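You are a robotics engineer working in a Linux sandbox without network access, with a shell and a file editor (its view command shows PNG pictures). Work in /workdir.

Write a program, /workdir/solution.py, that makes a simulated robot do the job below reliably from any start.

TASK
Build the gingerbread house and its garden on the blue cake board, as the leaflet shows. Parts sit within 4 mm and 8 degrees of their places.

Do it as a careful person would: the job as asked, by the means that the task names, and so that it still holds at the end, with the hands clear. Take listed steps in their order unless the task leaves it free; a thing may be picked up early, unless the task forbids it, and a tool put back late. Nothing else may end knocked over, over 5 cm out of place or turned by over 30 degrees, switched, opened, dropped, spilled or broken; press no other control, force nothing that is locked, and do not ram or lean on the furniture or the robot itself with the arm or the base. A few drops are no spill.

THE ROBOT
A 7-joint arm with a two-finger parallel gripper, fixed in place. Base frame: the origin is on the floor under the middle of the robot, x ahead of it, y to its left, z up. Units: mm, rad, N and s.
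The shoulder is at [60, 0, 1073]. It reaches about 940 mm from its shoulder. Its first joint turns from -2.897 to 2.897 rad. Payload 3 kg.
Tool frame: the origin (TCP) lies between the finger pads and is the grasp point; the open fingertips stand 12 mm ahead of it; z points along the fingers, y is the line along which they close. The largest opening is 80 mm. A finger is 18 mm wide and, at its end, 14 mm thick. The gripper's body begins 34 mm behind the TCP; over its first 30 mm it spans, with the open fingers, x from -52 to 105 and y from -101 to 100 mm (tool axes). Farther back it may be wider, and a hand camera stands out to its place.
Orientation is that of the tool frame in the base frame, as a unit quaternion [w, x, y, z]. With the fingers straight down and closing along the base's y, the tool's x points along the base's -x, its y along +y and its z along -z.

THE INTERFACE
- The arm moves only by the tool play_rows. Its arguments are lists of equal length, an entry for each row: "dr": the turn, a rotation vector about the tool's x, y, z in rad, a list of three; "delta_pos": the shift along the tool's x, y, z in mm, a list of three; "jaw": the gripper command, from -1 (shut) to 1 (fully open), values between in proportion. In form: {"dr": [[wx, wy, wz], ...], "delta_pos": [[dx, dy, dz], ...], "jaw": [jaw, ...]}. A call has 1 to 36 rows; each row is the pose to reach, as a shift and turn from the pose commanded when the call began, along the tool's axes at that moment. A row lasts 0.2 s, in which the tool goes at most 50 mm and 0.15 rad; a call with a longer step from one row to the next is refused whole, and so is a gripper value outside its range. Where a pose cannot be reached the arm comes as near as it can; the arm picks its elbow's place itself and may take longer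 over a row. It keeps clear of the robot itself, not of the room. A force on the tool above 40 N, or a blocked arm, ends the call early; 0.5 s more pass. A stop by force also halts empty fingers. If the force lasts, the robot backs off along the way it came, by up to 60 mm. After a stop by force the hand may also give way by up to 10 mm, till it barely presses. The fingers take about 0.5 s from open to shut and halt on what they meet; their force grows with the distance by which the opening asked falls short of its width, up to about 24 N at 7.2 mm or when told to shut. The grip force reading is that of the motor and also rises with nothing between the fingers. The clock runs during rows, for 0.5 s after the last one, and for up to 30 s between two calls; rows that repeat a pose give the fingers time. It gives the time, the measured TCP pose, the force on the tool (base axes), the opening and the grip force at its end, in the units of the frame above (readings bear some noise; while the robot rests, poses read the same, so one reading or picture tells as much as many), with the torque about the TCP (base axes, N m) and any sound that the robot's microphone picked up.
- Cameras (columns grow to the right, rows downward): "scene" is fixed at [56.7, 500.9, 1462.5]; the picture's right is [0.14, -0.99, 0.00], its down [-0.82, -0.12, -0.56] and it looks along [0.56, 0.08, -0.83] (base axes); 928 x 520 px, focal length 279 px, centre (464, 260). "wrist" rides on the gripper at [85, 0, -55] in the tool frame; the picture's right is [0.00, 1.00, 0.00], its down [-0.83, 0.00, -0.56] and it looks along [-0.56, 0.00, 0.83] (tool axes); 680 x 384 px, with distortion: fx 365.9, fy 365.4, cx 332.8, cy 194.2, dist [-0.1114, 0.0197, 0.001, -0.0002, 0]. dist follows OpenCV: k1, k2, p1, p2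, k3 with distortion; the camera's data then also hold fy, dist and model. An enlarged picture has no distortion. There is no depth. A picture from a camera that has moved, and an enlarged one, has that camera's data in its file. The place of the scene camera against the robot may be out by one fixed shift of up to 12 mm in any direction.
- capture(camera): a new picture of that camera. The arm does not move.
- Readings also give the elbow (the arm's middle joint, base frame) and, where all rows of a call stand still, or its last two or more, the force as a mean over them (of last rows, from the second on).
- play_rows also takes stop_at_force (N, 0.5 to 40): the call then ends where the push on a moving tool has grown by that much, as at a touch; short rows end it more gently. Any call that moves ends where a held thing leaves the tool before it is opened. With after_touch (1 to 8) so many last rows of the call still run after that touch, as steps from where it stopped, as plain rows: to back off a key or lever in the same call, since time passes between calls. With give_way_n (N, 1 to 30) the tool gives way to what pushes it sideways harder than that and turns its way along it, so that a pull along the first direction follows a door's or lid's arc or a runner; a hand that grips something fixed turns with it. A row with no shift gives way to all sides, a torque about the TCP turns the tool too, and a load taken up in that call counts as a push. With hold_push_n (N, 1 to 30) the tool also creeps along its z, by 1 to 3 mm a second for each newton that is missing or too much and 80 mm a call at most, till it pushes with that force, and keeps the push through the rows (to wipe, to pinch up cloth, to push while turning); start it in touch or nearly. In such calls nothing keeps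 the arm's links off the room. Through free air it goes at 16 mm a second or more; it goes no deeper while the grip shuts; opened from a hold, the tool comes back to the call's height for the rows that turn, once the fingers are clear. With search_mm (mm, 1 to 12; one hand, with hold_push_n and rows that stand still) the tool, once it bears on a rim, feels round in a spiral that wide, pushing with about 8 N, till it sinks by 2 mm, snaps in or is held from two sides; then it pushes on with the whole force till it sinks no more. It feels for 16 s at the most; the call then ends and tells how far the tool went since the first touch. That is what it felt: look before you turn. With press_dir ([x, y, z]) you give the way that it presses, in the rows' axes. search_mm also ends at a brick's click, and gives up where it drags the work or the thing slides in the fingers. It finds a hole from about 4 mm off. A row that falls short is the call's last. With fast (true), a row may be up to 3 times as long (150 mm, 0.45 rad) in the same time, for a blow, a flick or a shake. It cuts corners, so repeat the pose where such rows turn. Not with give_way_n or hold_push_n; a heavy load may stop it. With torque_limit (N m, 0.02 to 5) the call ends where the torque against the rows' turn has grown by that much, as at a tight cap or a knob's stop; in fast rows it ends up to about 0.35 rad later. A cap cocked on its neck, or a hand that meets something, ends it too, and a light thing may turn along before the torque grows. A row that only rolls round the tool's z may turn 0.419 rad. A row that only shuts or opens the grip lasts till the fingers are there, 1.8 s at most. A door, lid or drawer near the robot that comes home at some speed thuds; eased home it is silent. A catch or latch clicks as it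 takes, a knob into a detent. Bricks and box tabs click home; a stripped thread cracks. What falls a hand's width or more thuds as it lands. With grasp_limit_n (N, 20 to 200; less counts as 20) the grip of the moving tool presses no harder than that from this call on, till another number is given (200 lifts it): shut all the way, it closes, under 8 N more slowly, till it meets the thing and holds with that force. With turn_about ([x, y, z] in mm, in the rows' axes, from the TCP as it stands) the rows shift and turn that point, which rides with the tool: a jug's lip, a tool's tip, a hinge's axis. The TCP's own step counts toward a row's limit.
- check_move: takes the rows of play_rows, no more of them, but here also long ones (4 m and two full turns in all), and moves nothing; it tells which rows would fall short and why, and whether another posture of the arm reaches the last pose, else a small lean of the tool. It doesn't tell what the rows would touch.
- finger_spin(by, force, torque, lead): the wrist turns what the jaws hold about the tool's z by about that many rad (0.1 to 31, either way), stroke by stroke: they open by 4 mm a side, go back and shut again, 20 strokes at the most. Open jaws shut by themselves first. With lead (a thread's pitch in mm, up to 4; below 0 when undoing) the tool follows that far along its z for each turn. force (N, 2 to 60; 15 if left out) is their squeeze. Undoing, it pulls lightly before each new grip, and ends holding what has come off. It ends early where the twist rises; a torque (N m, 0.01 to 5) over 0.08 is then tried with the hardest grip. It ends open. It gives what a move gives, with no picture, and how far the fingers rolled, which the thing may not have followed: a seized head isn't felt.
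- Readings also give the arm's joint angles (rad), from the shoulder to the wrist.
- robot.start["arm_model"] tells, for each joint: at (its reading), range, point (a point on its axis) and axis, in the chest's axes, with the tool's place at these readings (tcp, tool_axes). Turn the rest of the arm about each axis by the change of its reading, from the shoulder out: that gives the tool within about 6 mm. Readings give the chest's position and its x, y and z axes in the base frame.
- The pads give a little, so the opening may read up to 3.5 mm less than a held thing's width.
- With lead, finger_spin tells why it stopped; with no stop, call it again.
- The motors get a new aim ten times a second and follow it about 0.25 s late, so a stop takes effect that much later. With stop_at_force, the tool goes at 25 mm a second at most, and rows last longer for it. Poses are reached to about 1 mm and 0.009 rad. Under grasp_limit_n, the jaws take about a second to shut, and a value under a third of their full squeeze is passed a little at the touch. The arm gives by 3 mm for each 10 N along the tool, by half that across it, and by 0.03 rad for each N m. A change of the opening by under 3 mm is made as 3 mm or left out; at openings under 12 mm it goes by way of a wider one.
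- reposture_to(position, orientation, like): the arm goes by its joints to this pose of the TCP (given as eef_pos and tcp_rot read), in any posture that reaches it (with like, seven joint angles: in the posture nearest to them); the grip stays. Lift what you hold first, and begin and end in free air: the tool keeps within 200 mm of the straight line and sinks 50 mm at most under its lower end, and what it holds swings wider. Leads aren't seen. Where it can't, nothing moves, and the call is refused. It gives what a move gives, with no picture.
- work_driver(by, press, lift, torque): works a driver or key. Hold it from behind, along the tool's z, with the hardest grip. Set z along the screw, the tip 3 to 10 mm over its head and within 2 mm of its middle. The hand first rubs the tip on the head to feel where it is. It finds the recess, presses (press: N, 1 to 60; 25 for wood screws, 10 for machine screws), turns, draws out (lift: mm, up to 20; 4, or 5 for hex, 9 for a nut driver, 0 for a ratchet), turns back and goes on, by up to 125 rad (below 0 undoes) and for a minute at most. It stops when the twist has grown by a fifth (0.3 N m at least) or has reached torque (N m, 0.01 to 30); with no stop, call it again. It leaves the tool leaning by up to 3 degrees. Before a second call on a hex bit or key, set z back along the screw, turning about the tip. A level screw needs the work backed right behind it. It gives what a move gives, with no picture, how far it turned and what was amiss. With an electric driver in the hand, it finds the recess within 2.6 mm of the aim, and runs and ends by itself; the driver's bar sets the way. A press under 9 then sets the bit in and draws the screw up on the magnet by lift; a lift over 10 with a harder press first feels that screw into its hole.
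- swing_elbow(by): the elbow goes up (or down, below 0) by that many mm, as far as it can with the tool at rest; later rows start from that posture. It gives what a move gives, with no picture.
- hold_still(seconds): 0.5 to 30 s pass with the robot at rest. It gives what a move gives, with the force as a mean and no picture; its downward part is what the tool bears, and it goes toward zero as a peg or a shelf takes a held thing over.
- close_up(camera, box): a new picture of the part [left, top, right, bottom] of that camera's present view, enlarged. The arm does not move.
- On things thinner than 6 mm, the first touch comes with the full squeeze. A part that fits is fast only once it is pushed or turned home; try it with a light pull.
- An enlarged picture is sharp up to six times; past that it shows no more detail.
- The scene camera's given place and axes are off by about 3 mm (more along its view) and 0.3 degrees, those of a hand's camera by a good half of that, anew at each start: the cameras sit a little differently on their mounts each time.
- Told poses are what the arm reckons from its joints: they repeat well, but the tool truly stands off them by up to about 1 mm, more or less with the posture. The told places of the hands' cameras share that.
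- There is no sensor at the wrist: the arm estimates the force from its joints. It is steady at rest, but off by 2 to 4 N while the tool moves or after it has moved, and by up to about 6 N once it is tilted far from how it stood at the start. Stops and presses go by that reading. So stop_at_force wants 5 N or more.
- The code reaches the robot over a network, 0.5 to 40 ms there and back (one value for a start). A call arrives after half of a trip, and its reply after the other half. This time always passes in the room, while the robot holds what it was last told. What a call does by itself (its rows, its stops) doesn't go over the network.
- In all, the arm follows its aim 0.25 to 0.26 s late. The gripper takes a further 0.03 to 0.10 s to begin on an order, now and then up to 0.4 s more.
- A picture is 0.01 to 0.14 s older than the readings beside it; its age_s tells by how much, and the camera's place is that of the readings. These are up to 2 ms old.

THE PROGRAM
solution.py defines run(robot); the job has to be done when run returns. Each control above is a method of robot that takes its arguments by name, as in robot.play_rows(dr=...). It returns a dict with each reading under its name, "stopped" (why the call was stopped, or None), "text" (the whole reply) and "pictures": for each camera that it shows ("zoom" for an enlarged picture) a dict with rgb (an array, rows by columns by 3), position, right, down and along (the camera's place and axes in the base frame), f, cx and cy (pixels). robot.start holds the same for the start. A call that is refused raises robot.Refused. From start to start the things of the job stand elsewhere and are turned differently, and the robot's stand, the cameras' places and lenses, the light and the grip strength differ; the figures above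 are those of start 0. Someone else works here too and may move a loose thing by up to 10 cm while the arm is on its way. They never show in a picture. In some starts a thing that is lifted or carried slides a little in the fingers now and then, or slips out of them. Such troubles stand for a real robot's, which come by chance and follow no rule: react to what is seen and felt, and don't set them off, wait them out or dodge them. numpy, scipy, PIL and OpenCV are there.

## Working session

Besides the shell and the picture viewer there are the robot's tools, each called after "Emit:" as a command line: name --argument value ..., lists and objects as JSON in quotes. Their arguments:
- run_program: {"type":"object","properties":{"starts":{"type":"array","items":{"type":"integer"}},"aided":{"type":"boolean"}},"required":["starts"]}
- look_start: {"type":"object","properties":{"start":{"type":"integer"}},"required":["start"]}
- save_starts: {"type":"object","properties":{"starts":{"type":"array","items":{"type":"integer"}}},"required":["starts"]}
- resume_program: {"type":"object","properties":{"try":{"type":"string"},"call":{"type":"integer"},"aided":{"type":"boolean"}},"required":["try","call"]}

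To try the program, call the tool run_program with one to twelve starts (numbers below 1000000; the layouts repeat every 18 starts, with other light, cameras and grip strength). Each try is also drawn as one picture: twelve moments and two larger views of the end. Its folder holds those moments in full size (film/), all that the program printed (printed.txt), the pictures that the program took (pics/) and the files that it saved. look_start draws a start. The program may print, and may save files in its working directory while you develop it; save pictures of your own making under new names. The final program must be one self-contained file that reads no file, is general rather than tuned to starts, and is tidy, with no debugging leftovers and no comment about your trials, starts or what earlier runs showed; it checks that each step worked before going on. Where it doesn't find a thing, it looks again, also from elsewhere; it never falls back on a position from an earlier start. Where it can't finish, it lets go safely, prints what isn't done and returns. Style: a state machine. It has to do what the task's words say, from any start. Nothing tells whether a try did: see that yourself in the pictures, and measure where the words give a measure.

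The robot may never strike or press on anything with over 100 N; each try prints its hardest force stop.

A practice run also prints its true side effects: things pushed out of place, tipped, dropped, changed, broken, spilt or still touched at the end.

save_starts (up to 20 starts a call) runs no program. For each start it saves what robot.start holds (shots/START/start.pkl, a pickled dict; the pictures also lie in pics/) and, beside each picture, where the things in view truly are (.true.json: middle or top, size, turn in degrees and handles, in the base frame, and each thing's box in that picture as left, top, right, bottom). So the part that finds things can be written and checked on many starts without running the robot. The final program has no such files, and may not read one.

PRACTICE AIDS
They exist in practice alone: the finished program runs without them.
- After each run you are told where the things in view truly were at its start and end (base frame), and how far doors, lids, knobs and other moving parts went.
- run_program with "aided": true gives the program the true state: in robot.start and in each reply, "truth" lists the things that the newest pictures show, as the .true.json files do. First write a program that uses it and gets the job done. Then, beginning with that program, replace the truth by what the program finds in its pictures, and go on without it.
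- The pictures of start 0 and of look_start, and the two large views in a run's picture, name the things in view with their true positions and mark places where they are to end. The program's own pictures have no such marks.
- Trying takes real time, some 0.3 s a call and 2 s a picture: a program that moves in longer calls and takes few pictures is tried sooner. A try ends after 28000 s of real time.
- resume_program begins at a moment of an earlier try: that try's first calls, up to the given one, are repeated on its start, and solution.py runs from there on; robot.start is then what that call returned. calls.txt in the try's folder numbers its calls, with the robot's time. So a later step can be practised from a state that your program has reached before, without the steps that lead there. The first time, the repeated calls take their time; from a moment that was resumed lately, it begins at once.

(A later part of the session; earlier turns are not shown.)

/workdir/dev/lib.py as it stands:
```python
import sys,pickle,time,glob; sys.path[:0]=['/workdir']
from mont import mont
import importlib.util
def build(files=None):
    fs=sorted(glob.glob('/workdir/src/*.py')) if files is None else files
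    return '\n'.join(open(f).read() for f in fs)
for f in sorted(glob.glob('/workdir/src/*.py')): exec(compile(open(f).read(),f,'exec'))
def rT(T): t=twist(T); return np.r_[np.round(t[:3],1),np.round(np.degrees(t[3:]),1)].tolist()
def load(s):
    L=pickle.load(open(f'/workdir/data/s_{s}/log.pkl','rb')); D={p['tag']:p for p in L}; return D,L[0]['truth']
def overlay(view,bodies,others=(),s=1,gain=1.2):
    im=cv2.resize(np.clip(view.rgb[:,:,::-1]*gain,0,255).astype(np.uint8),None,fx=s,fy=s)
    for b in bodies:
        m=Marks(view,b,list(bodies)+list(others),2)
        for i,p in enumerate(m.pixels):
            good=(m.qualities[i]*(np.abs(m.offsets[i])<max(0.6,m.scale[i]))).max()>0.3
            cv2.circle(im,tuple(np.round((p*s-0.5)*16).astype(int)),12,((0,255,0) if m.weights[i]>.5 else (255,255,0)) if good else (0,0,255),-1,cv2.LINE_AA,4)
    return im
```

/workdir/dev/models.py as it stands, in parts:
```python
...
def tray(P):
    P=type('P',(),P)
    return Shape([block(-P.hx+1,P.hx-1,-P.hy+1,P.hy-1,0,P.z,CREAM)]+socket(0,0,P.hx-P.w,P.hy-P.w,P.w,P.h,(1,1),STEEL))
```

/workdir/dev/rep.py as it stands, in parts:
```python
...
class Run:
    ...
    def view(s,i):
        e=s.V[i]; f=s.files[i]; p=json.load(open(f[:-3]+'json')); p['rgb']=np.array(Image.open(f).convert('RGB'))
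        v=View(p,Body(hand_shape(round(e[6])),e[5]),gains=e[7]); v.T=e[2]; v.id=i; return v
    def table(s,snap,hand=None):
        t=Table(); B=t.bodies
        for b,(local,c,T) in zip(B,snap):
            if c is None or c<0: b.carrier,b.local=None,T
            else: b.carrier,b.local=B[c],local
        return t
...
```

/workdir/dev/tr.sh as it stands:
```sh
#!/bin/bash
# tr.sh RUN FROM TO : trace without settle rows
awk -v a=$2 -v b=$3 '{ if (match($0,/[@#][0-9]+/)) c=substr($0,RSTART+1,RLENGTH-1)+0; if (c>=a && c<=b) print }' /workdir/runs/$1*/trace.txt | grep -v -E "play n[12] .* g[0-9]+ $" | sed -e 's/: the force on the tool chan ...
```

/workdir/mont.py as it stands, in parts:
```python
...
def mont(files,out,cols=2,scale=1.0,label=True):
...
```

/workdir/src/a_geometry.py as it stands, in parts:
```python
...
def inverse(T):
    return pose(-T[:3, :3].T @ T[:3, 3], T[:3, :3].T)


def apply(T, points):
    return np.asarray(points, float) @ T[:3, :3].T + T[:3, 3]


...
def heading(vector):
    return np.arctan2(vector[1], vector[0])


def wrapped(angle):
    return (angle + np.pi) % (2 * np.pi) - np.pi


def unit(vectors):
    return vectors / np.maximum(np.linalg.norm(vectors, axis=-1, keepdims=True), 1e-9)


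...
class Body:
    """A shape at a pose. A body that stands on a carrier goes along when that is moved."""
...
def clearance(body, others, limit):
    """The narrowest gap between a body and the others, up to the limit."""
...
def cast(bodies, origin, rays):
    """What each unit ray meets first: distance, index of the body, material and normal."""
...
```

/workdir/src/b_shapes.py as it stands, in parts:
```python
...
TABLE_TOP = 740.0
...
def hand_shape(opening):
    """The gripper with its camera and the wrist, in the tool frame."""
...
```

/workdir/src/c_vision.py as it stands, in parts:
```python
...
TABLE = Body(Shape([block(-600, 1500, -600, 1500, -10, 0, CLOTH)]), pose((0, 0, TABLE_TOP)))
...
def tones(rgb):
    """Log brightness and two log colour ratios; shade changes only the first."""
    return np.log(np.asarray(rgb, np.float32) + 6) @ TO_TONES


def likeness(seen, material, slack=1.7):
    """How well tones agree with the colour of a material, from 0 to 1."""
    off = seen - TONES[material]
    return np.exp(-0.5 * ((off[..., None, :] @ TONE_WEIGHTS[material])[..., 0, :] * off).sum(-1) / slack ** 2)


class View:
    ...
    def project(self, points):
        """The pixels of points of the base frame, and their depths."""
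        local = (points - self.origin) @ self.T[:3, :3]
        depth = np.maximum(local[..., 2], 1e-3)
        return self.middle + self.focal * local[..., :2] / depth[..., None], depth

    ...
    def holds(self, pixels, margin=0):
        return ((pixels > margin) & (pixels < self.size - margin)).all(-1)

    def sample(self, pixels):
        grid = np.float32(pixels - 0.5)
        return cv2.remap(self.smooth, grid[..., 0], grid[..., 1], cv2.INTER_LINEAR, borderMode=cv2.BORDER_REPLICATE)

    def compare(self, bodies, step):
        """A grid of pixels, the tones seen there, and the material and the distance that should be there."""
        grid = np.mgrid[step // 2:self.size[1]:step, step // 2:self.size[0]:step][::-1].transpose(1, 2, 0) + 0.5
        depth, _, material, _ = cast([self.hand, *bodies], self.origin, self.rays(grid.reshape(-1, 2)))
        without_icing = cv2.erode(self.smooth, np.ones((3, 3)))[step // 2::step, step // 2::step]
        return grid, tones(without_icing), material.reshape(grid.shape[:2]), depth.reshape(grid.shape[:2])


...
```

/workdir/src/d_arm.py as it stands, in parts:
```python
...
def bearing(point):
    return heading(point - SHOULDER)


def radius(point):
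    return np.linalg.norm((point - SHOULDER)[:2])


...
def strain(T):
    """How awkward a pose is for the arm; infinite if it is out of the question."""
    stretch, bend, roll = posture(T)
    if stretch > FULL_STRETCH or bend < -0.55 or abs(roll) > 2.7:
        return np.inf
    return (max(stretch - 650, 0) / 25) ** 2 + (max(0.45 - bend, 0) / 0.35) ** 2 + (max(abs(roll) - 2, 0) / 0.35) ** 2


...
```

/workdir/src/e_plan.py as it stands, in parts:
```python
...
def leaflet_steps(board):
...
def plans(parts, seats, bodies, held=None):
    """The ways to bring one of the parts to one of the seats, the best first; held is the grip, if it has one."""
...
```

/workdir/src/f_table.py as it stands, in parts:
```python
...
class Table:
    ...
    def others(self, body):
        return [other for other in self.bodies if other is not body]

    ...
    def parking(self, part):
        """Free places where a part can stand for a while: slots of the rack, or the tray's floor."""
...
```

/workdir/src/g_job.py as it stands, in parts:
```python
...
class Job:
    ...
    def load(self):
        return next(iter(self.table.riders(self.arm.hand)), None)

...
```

```bash
cd /workdir/dev; cat > cases.py <<'E'
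from rep import *
def cases(run='037'):
    f=f'/workdir/data/cases_{run}.pkl'
    if not os.path.exists(f):
        out=[]
        for d in sorted(glob.glob(f'/workdir/runs/{run}*')):
            r=Run(d); seen=set()
            for a,b in zip(r.S,r.S[1:]):
                if a[1]=='examine':
                    i=a[3]['plan']['part']; T=b[3]['snap'][5+i][2]
                    if T[2,2]<0.85 and i not in seen:
                        seen.add(i); out.append((d[-3:],b[2],i,b[3]))
        pickle.dump(out,open(f,'wb'))
    for s,call,i,st in pickle.load(open(f,'rb')):
        t=Run.table(None,st['snap']); steps=leaflet_steps(t.board); S=[x for y in steps for x in y]
        for x,(p,n) in zip(S,st['seats']): x.part=None if p is None else t.parts[p]
        yield s,call,t,t.parts[i],S
def where(t,p):
    c=apply(p.T,p.shape.corners); b='rack' if p.carrier is t.rack else 'board' if p.carrier is t.board else 'tray' if (np.abs(apply(inverse(t.tray.T),p.centre)[:2])<(106,150)).all() else 'table'
    return '%-5s r%.0f z%.0f t%3.0f roll%3.0f dir%4.0f'%(b,radius(p.centre),c[:,2].min(),np.degrees(np.arccos(p.T[2,2])),np.degrees(np.arcsin(abs(p.T[2,0]))),np.degrees(wrapped(heading(-p.T[:3,2])-bearing(p.centre))))
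if __name__=='__main__':
  for s,call,t,p,S in cases():
    obst=t.others(p); res=[]
    for g in p.kind.spare_grips:
        T=p.T@g.pose
        if T[2,2]>-0.55: continue
        H=Body(hand_shape(round(min(g.width+6,80))),T)
        cl=[(clearance(H,[o],8),getattr(o,'name',None) or {id(TABLE):'TABLE',id(t.rack):'rack',id(t.board):'board',id(t.tray):'tray',id(t.leaflet):'leaf'}[id(o)]) for o in obst]
        res.append((min(cl),strain(T)))
    good=[x for x in res if x[0][0]>1 and x[1]<np.inf]
    n=next(plans([p],t.parking(p),t.bodies),None) if good else None
    print(s,call,'%-7s'%p.name[:6],where(t,p),'|',len(res),'strainok',sum(x[1]<np.inf for x in res),'best %.1f %s'%max(res)[0] if res else '', 'PLAN' if n else 'noplace' if good else '',flush=True)
E
python3 cases.py
```

```text
120 128 wall    table r686 z749 t 89 roll  3 dir 142 | 9 strainok 0 best -12.2 gable 
120 168 wall    rack  r714 z759 t 90 roll  0 dir 137 | 9 strainok 0 best 2.6 wall 
120 212 door    board r531 z762 t 90 roll  0 dir  74 | 9 strainok 9 best -18.7 gable 
120 639 dark t  table r474 z740 t 90 roll  0 dir  92 | 9 strainok 9 best -2.7 board 
120 680 dark t  rack  r688 z750 t 74 roll  1 dir 142 | 9 strainok 6 best -4.4 pale tree 
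120 771 purple  table r375 z740 t 94 roll  0 dir  74 | 6 strainok 3 best 3.4 TABLE PLAN
120 1019 fence   rack  r646 z749 t 74 roll  6 dir 160 | 9 strainok 9 best -9.6 pale tree 
121 296 door    board r446 z763 t 90 roll  0 dir  89 | 9 strainok 9 best -12.9 gable 
121 611 dark t  table r429 z739 t 91 roll  1 dir-128 | 9 strainok 9 best 0.5 rack 
121 928 purple  table r402 z740 t 92 roll  0 dir 132 | 6 strainok 6 best 3.7 dark tree PLAN
121 1228 fence   rack  r469 z759 t 90 roll  0 dir 167 | 9 strainok 9 best 0.5 rack 
122 561 chimne  table r514 z739 t 74 roll  0 dir 106 | 6 strainok 6 best 4.7 purple gumdrop PLAN
122 765 pale t  rack  r614 z750 t 64 roll 64 dir  61 | 0 strainok 0  
122 950 yellow  board r676 z761 t 96 roll  0 dir-176 | 6 strainok 0 best -15.5 dark tree 
123 133 wall    rack  r723 z749 t167 roll  0 dir 151 | 0 strainok 0  
123 257 door    board r594 z754 t 96 roll 21 dir 134 | 6 strainok 6 best -19.6 gable 
123 485 chimne  board r682 z753 t100 roll 80 dir -96 | 6 strainok 6 best -14.9 gable 
123 578 dark t  table r507 z740 t 90 roll  0 dir  15 | 9 strainok 0 best 2.0 TABLE 
123 616 dark t  rack  r653 z755 t101 roll 27 dir  73 | 0 strainok 0  
123 713 yellow  table r595 z739 t 90 roll  0 dir -57 | 6 strainok 3 best -1.1 tray 
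123 751 purple  tray  r542 z744 t 93 roll  0 dir-104 | 6 strainok 6 best -2.3 tray 
123 959 fence   rack  r687 z751 t 63 roll  6 dir -53 | 9 strainok 9 best 1.8 rack PLAN
123 1008 fence   table r545 z746 t 90 roll  4 dir -26 | 9 strainok 0 best -2.1 rack 
124 218 wall    rack  r703 z757 t 82 roll  0 dir -34 | 9 strainok 9 best -11.3 dark tree 
124 260 door    rack  r535 z750 t 90 roll  1 dir-180 | 9 strainok 9 best -13.0 dark tree 
124 668 chimne  table r566 z744 t106 roll 74 dir 106 | 3 strainok 3 best 8.0 TABLE PLAN
124 809 dark t  table r502 z740 t104 roll 76 dir  89 | 0 strainok 0  
124 928 pale t  rack  r589 z750 t 53 roll  0 dir -66 | 9 strainok 9 best -1.9 fence 
124 1013 purple  tray  r673 z744 t 93 roll  0 dir-165 | 6 strainok 0 best 2.9 tray 
125 243 wall    rack  r701 z757 t 89 roll  0 dir 154 | 9 strainok 0 best -0.0 rack 
125 285 door    table r458 z740 t 74 roll  0 dir-110 | 9 strainok 9 best 0.2 candy stick 
125 490 chimne  tray  r566 z744 t101 roll 79 dir  72 | 6 strainok 6 best 8.0 TABLE PLAN
125 630 dark t  table r491 z740 t 91 roll  0 dir  59 | 9 strainok 0 best -2.0 board 
125 668 dark t  rack  r642 z750 t 89 roll 24 dir 143 | 9 strainok 9 best -4.8 rack 
125 718 yellow  table r452 z740 t 89 roll  0 dir  45 | 6 strainok 0 best 3.7 TABLE 
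125 799 purple  tray  r624 z738 t 42 roll  0 dir 104 | 6 strainok 6 best 4.1 tray PLAN
```

```bash
cd /workdir/dev; cat > top.py <<'E'
from rep import *
ims=[]
for run in sys.argv[1:]:
    r=Run(run); st=[s for s in r.S if s[1]=='choose'][0]; t=r.table(st[3]['snap']); ids=[i for i in sorted(r.V) if i<=st[2]][1:]
    xs=np.arange(1100,-300,-4.); ys=np.arange(1100,-300,-4.)
    P=np.stack([*np.meshgrid(xs,ys,indexing='ij'),np.full((len(xs),len(ys)),TABLE_TOP)],-1)
    im=np.zeros(P.shape,np.uint8); bare=np.zeros(P.shape[:2],bool)
    for i in ids:
        v=r.view(i); px,d=v.project(P); ok=v.holds(px,3)&(d>50)
        hand=cast([v.hand],v.origin,unit(P.reshape(-1,3)-v.origin))[1].reshape(ok.shape)>=0; ok&=~hand
        c=v.sample(px); im[ok]=np.clip(c[ok][:,::-1],0,255); bare|=ok&(likeness(tones(c),CLOTH)>0.5)
    b=im.copy(); b[bare]=(255,0,255); cv2.circle(b,(275,260),100,(0,255,255),1); cv2.circle(b,(275,260),175,(0,255,255),1)
    ims+= [im,b]
mont(ims,'/workdir/m.png',4,1.05)
E
python3 top.py 037_start120 037_start121 037_start122 036_start106 036_start108 036_start100
```

```text
(no output)
```

View /workdir/m.png

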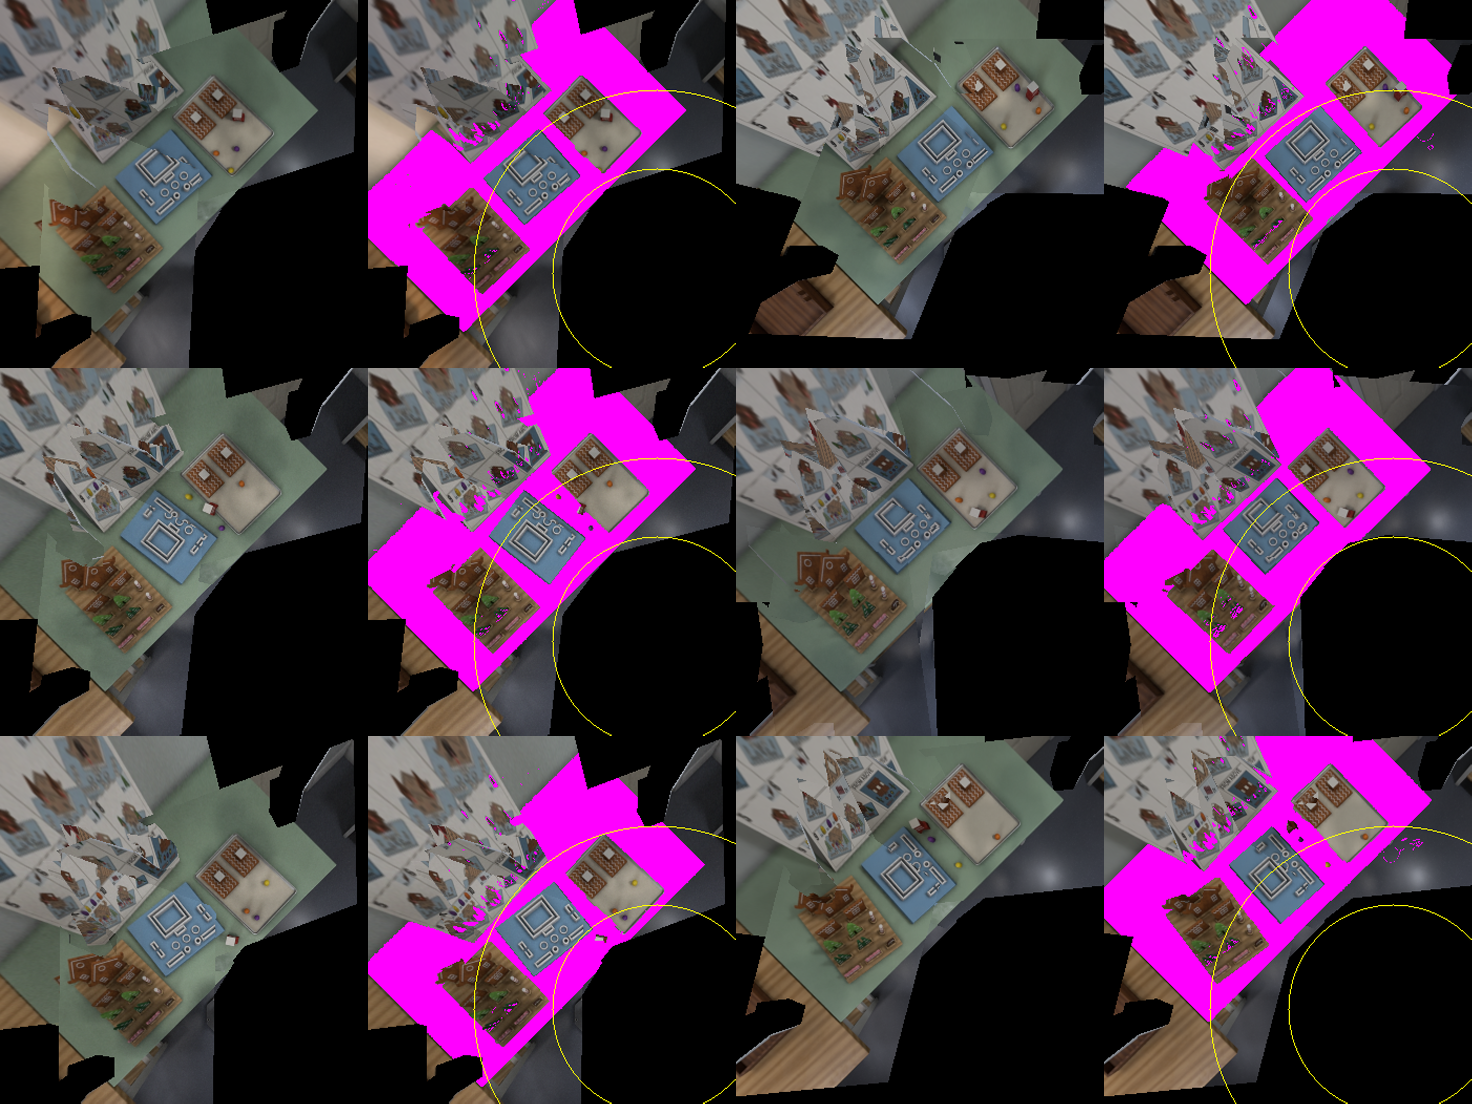

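```bash
cd /workdir/dev; for s in 120 122 123 125; do grep -m1 -A14 "DROP candy" ../runs/037_start$s/trace.txt | grep ident | cut -c1-200; done; ./tr.sh 037_start120 425 440 | cut -c1-130; ./tr.sh 037_start120 522 560 | grep -v "play n[0-9][0-9]" | cut -c1-130
```

```text
  ident candy stick [1160, 1163, 1167] False [0.15, 0.19, 0.23, 0.01, 0.01, 0.01, 0.25, 0.28, 0.32, 0.09, 0.1, 0.09, 0.06, 0.08, 0.1, 0.06, 0.07, 0.07, 0.05, 0.07, 0.07, 0.05, 0.07, 0.07, 0.05, 0.06, 
  ident candy stick [1253, 1256, 1260] False [0.04, 0.04, 0.05, 0.01, 0.01, 0.01, 0.07, 0.08, 0.14, 0.1, 0.11, 0.2, 0.1, 0.11, 0.19, 0.14, 0.15, 0.23, 0.14, 0.16, 0.21, 0.09, 0.11, 0.13, 0.09, 0.1, 0.
  ident candy stick [1158, 1161, 1165] False [0.15, 0.27, 0.29, 0.01, 0.01, 0.01, 0.24, 0.23, 0.28, 0.13, 0.14, 0.14, 0.1, 0.14, 0.15, 0.06, 0.08, 0.11, 0.09, 0.11, 0.13, 0.09, 0.1, 0.14, 0.04, 0.05, 
  ident candy stick [1467, 1470, 1474] False [0.11, 0.13, 0.18, 0.01, 0.01, 0.01, 0.27, 0.25, 0.31, 0.21, 0.22, 0.26, 0.1, 0.22, 0.26, 0.09, 0.15, 0.2, 0.21, 0.36, 0.21, 0.1, 0.15, 0.17, 0.12, 0.08, 0
APPROACH @425 t753 real876 chimney grip [0 0 36.0|0 0 90.0] open 42/42 try 2
   #426 play n3 d[0,0,0] f[-0.8,0.6,1.4] w40.1 g0 
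   #428 play n20 d[-65.9,0.8,75.8] f[-0.5,-0.1,1.3] w40.1 g0 
  fit chimney [429,430] 0.78 [-0.6 -1.0 1.4|0.2 0 0.5]
  fit chimney [429,430] 0.79 [0 -0.4 -0.2|-0.1 0 0]
GRASP @430 t766 real880 
   #431 play n3 d[1.4,0.7,35.6] f[0.5,0.1,0.5] w40.1 g0 
  fit chimney [432,433] 0.73 [0.2 0.3 0|-0.1 0 0.1]
  fit chimney [429,430,432,433] 0.76 [-0.1 -0.8 0.7|-0.1 -0.1 -0.1]
  fit chimney [429,430,432,433] 0.76 [0 0.2 0.4|-0.1 0 0]
   #434 play n11 d[0,0,32.3] f[0,1.0,1.8] w40.1 g0 
   #435 play n3 d[0,0,0] f[0,1.1,1.7] w30.0 g0 
   #436 play n3 d[0,0,0] f[-0.1,1.0,1.8] w30.0 g10 
   #437 play n3 d[0,0,0] f[0,1.0,1.8] w42.0 g0 
   #438 play n9 d[-0.1,0,-32.3] f[0.4,0.9,0.3] w42.0 g0 
SEEK @438 t778 real890 
   #440 play n12 d[73.3,-29.9,-183.2] f[0.1,1.5,-0.1] w42.0 g0 
APPROACH @522 t928 real1075 chimney grip [0 0 36.0|0 0 90.0] open 42/42 try 5
   #523 play n3 d[0,0,0] f[0.1,0,1.4] w42.0 g0 
  fit chimney [526,527] 0.78 [0 -0.8 0.3|-0.6 0 -0.5]
  fit chimney [526,527] 0.78 [0 -0.3 -0.2|-0.1 0 0]
GRASP @527 t942 real1079 
   #528 play n3 d[0.9,0.1,36.6] f[0.2,0,1.1] w42.0 g0 
  fit chimney [529,530] 0.74 [-0.1 -0.1 0|0 0 0.1]
  fit chimney [526,527,529,530] 0.76 [0 0.2 -0.3|-0.1 0 0]
  fit chimney [526,527,529,530] 0.76 [0 -0.1 -0.3|-0.1 0 0]
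   #535 play n3 d[0,0,0] f[0.9,0.3,1.1] w30.0 g0 
   #536 play n3 d[0,0,0] f[0.8,0.4,1.2] w29.6 g10 
LIFT @536 t952 real1088 
   #537 play n6 d[0,0,-16.0] f[0.5,-1.4,0.6] w29.6 g10 
   #538 play n5 d[0,0,-25.0] f[0.8,-0.4,0.7] w29.6 g10 
CARRY @538 t955 real1091 
  held chimney [541] as 0.79 best 0.82  
  fit board [541] 0.32 [0.7 -1.0 -0.3|0 0 0] err[0.2,-1.5,0.4] 0 t0
  fit board [544,547] 0.61 [1.0 -0.5 0.2|0 0 0.1] err[0.7,-1.3,0.8] 0 t0
  held chimney [550] as 0.82 best 0.82  
  fit board [550] 0.36 [-0.2 -0.4 0.2|0 0 -0.1] err[0.3,-1.5,0.9] 0 t0
INSERT @550 t972 real1112 
   #551 play n6 d[0,0,22.1] f[1.1,0.7,0.4] w29.6 g10 
  held chimney [552] as 0.84 best 0.85  
  fit board [552] 0.37 [-0.2 -0.5 0.2|0 0 0] err[0.2,-1.5,0.8] 0 t0
  held chimney [554] as 0.82 best 0.85  
  fit board [554] 0.36 [-0.3 -0.4 0.3|0 0 0] err[0.2,-1.4,1.0] 0 t0
RELEASE @554 t977 real1119 chimney off [-0.1 0.1 -1.9|-0.3 0 0.1]
   #555 play n3 d[0,0,0] f[1.5,1.3,1.8] w41.6 g0 thud
CHECK @556 t982 real1123 chimney off [0 0 0|0 0 0]
   #558 play n9 d[44.7,-2.6,-86.8] f[0.7,1.6,1.3] w41.6 g0 
```

```bash
cd /workdir/dev; cat > stk.py <<'E'
from rep import *
ims=[]
for run,i,P in (('037_start120',1160,None),('037_start120',1167,None),('037_start122',1253,None),('037_start123',1161,None),('037_start125',1467,None),('037_start125',1474,None)):
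    r=Run(run); v=r.view(i); t=r.table(r.V[i][9]); st=[s for s in r.S if s[2]<=i][-1]; p=t.parts[st[3]['plan']['part']]
    grid,seen,material,depth=v.compare(t.others(p),2)
    ex=np.maximum(likeness(seen,material)*(material>=0),0.25); g=likeness(seen,WHITE,1.3)-ex
    im=np.clip(v.rgb[:,:,::-1]*1.1,0,255).astype(np.uint8); b=im.copy(); b[cv2.resize(g,(680,384),interpolation=0)>0.3]=(255,0,255)
    ims+=[im,b][:2 if len(ims)<6 else 1]
mont(ims,'/workdir/m.png',3,0.75)
E
python3 stk.py
```

```text
Traceback (most recent call last):
  File "/workdir/dev/stk.py", line 7, in <module>
    im=np.clip(v.rgb[:,:,::-1]*1.1,0,255).astype(np.uint8); b=im.copy(); b[cv2.resize(g,(680,384),interpolation=0)>0.3]=(255,0,255)
                                                                         ~^^^^^^^^^^^^^^^^^^^^^^^^^^^^^^^^^^^^^^^^^^^^^
IndexError: boolean index did not match indexed array along axis 0; size of axis is 385 but size of corresponding boolean axis is 384
```

View /workdir/m.png

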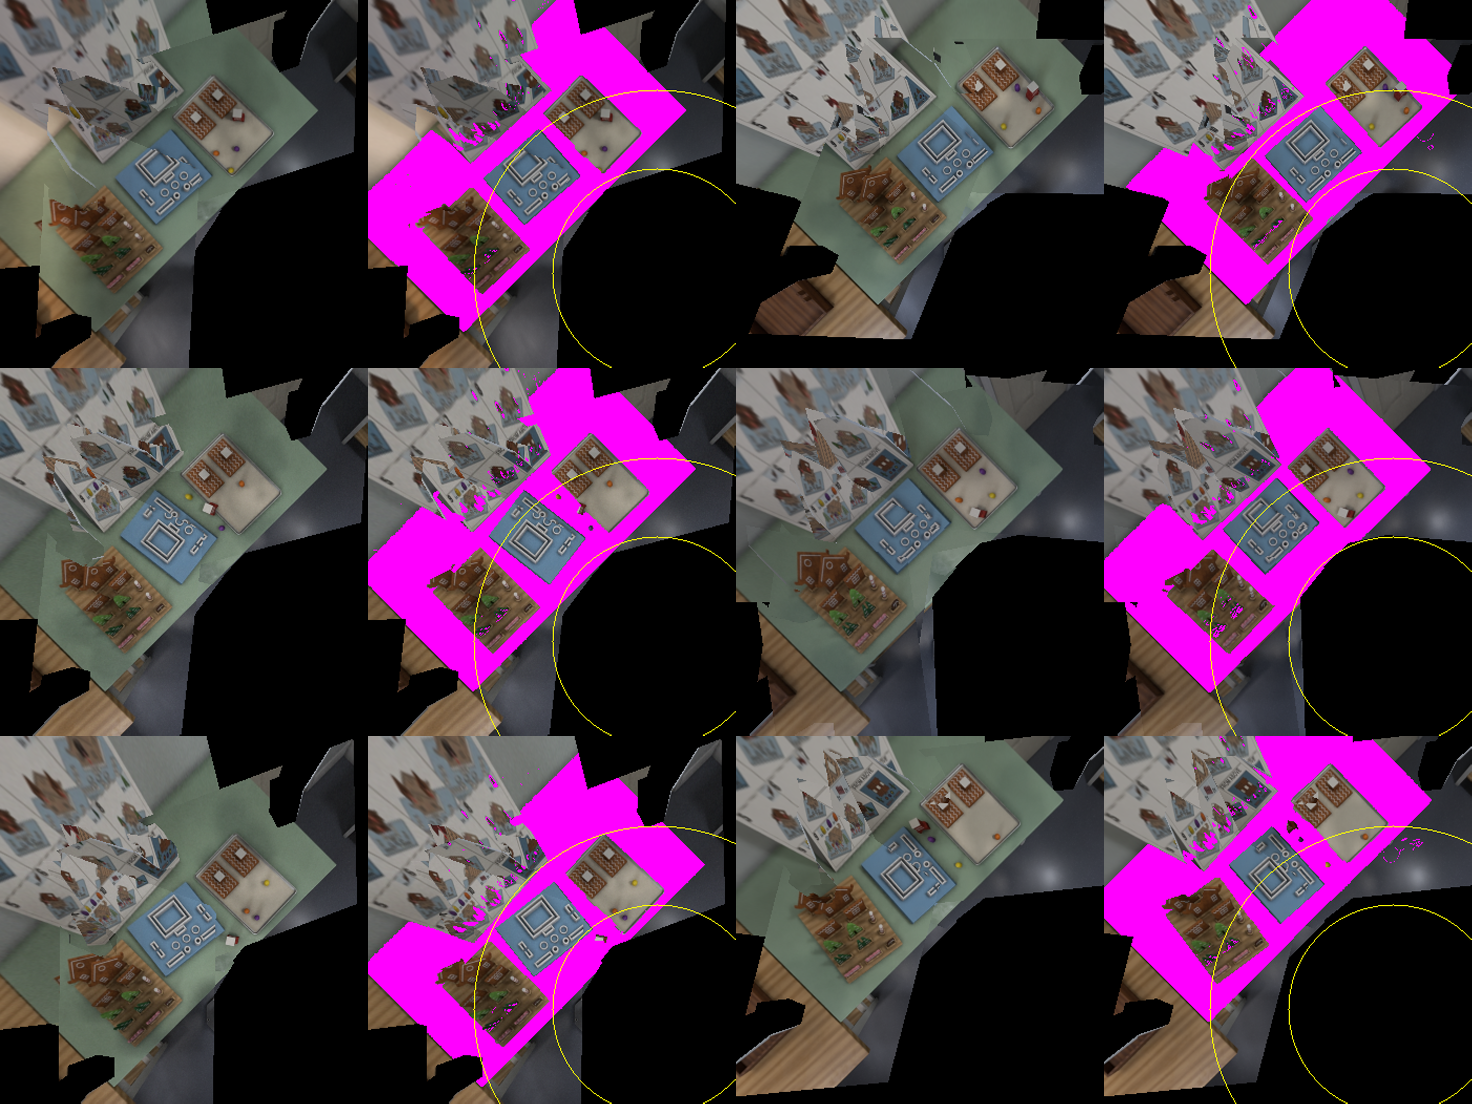

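```bash
cd /workdir/dev; sed -i 's/(680,384),interp/im.shape[1::-1],interp/; s/\[:2 if len(ims)<6 else 1\]/[:2 if len(ims)<5 else 1]/' stk.py; python3 stk.py && echo ok
```

```text
ok
```

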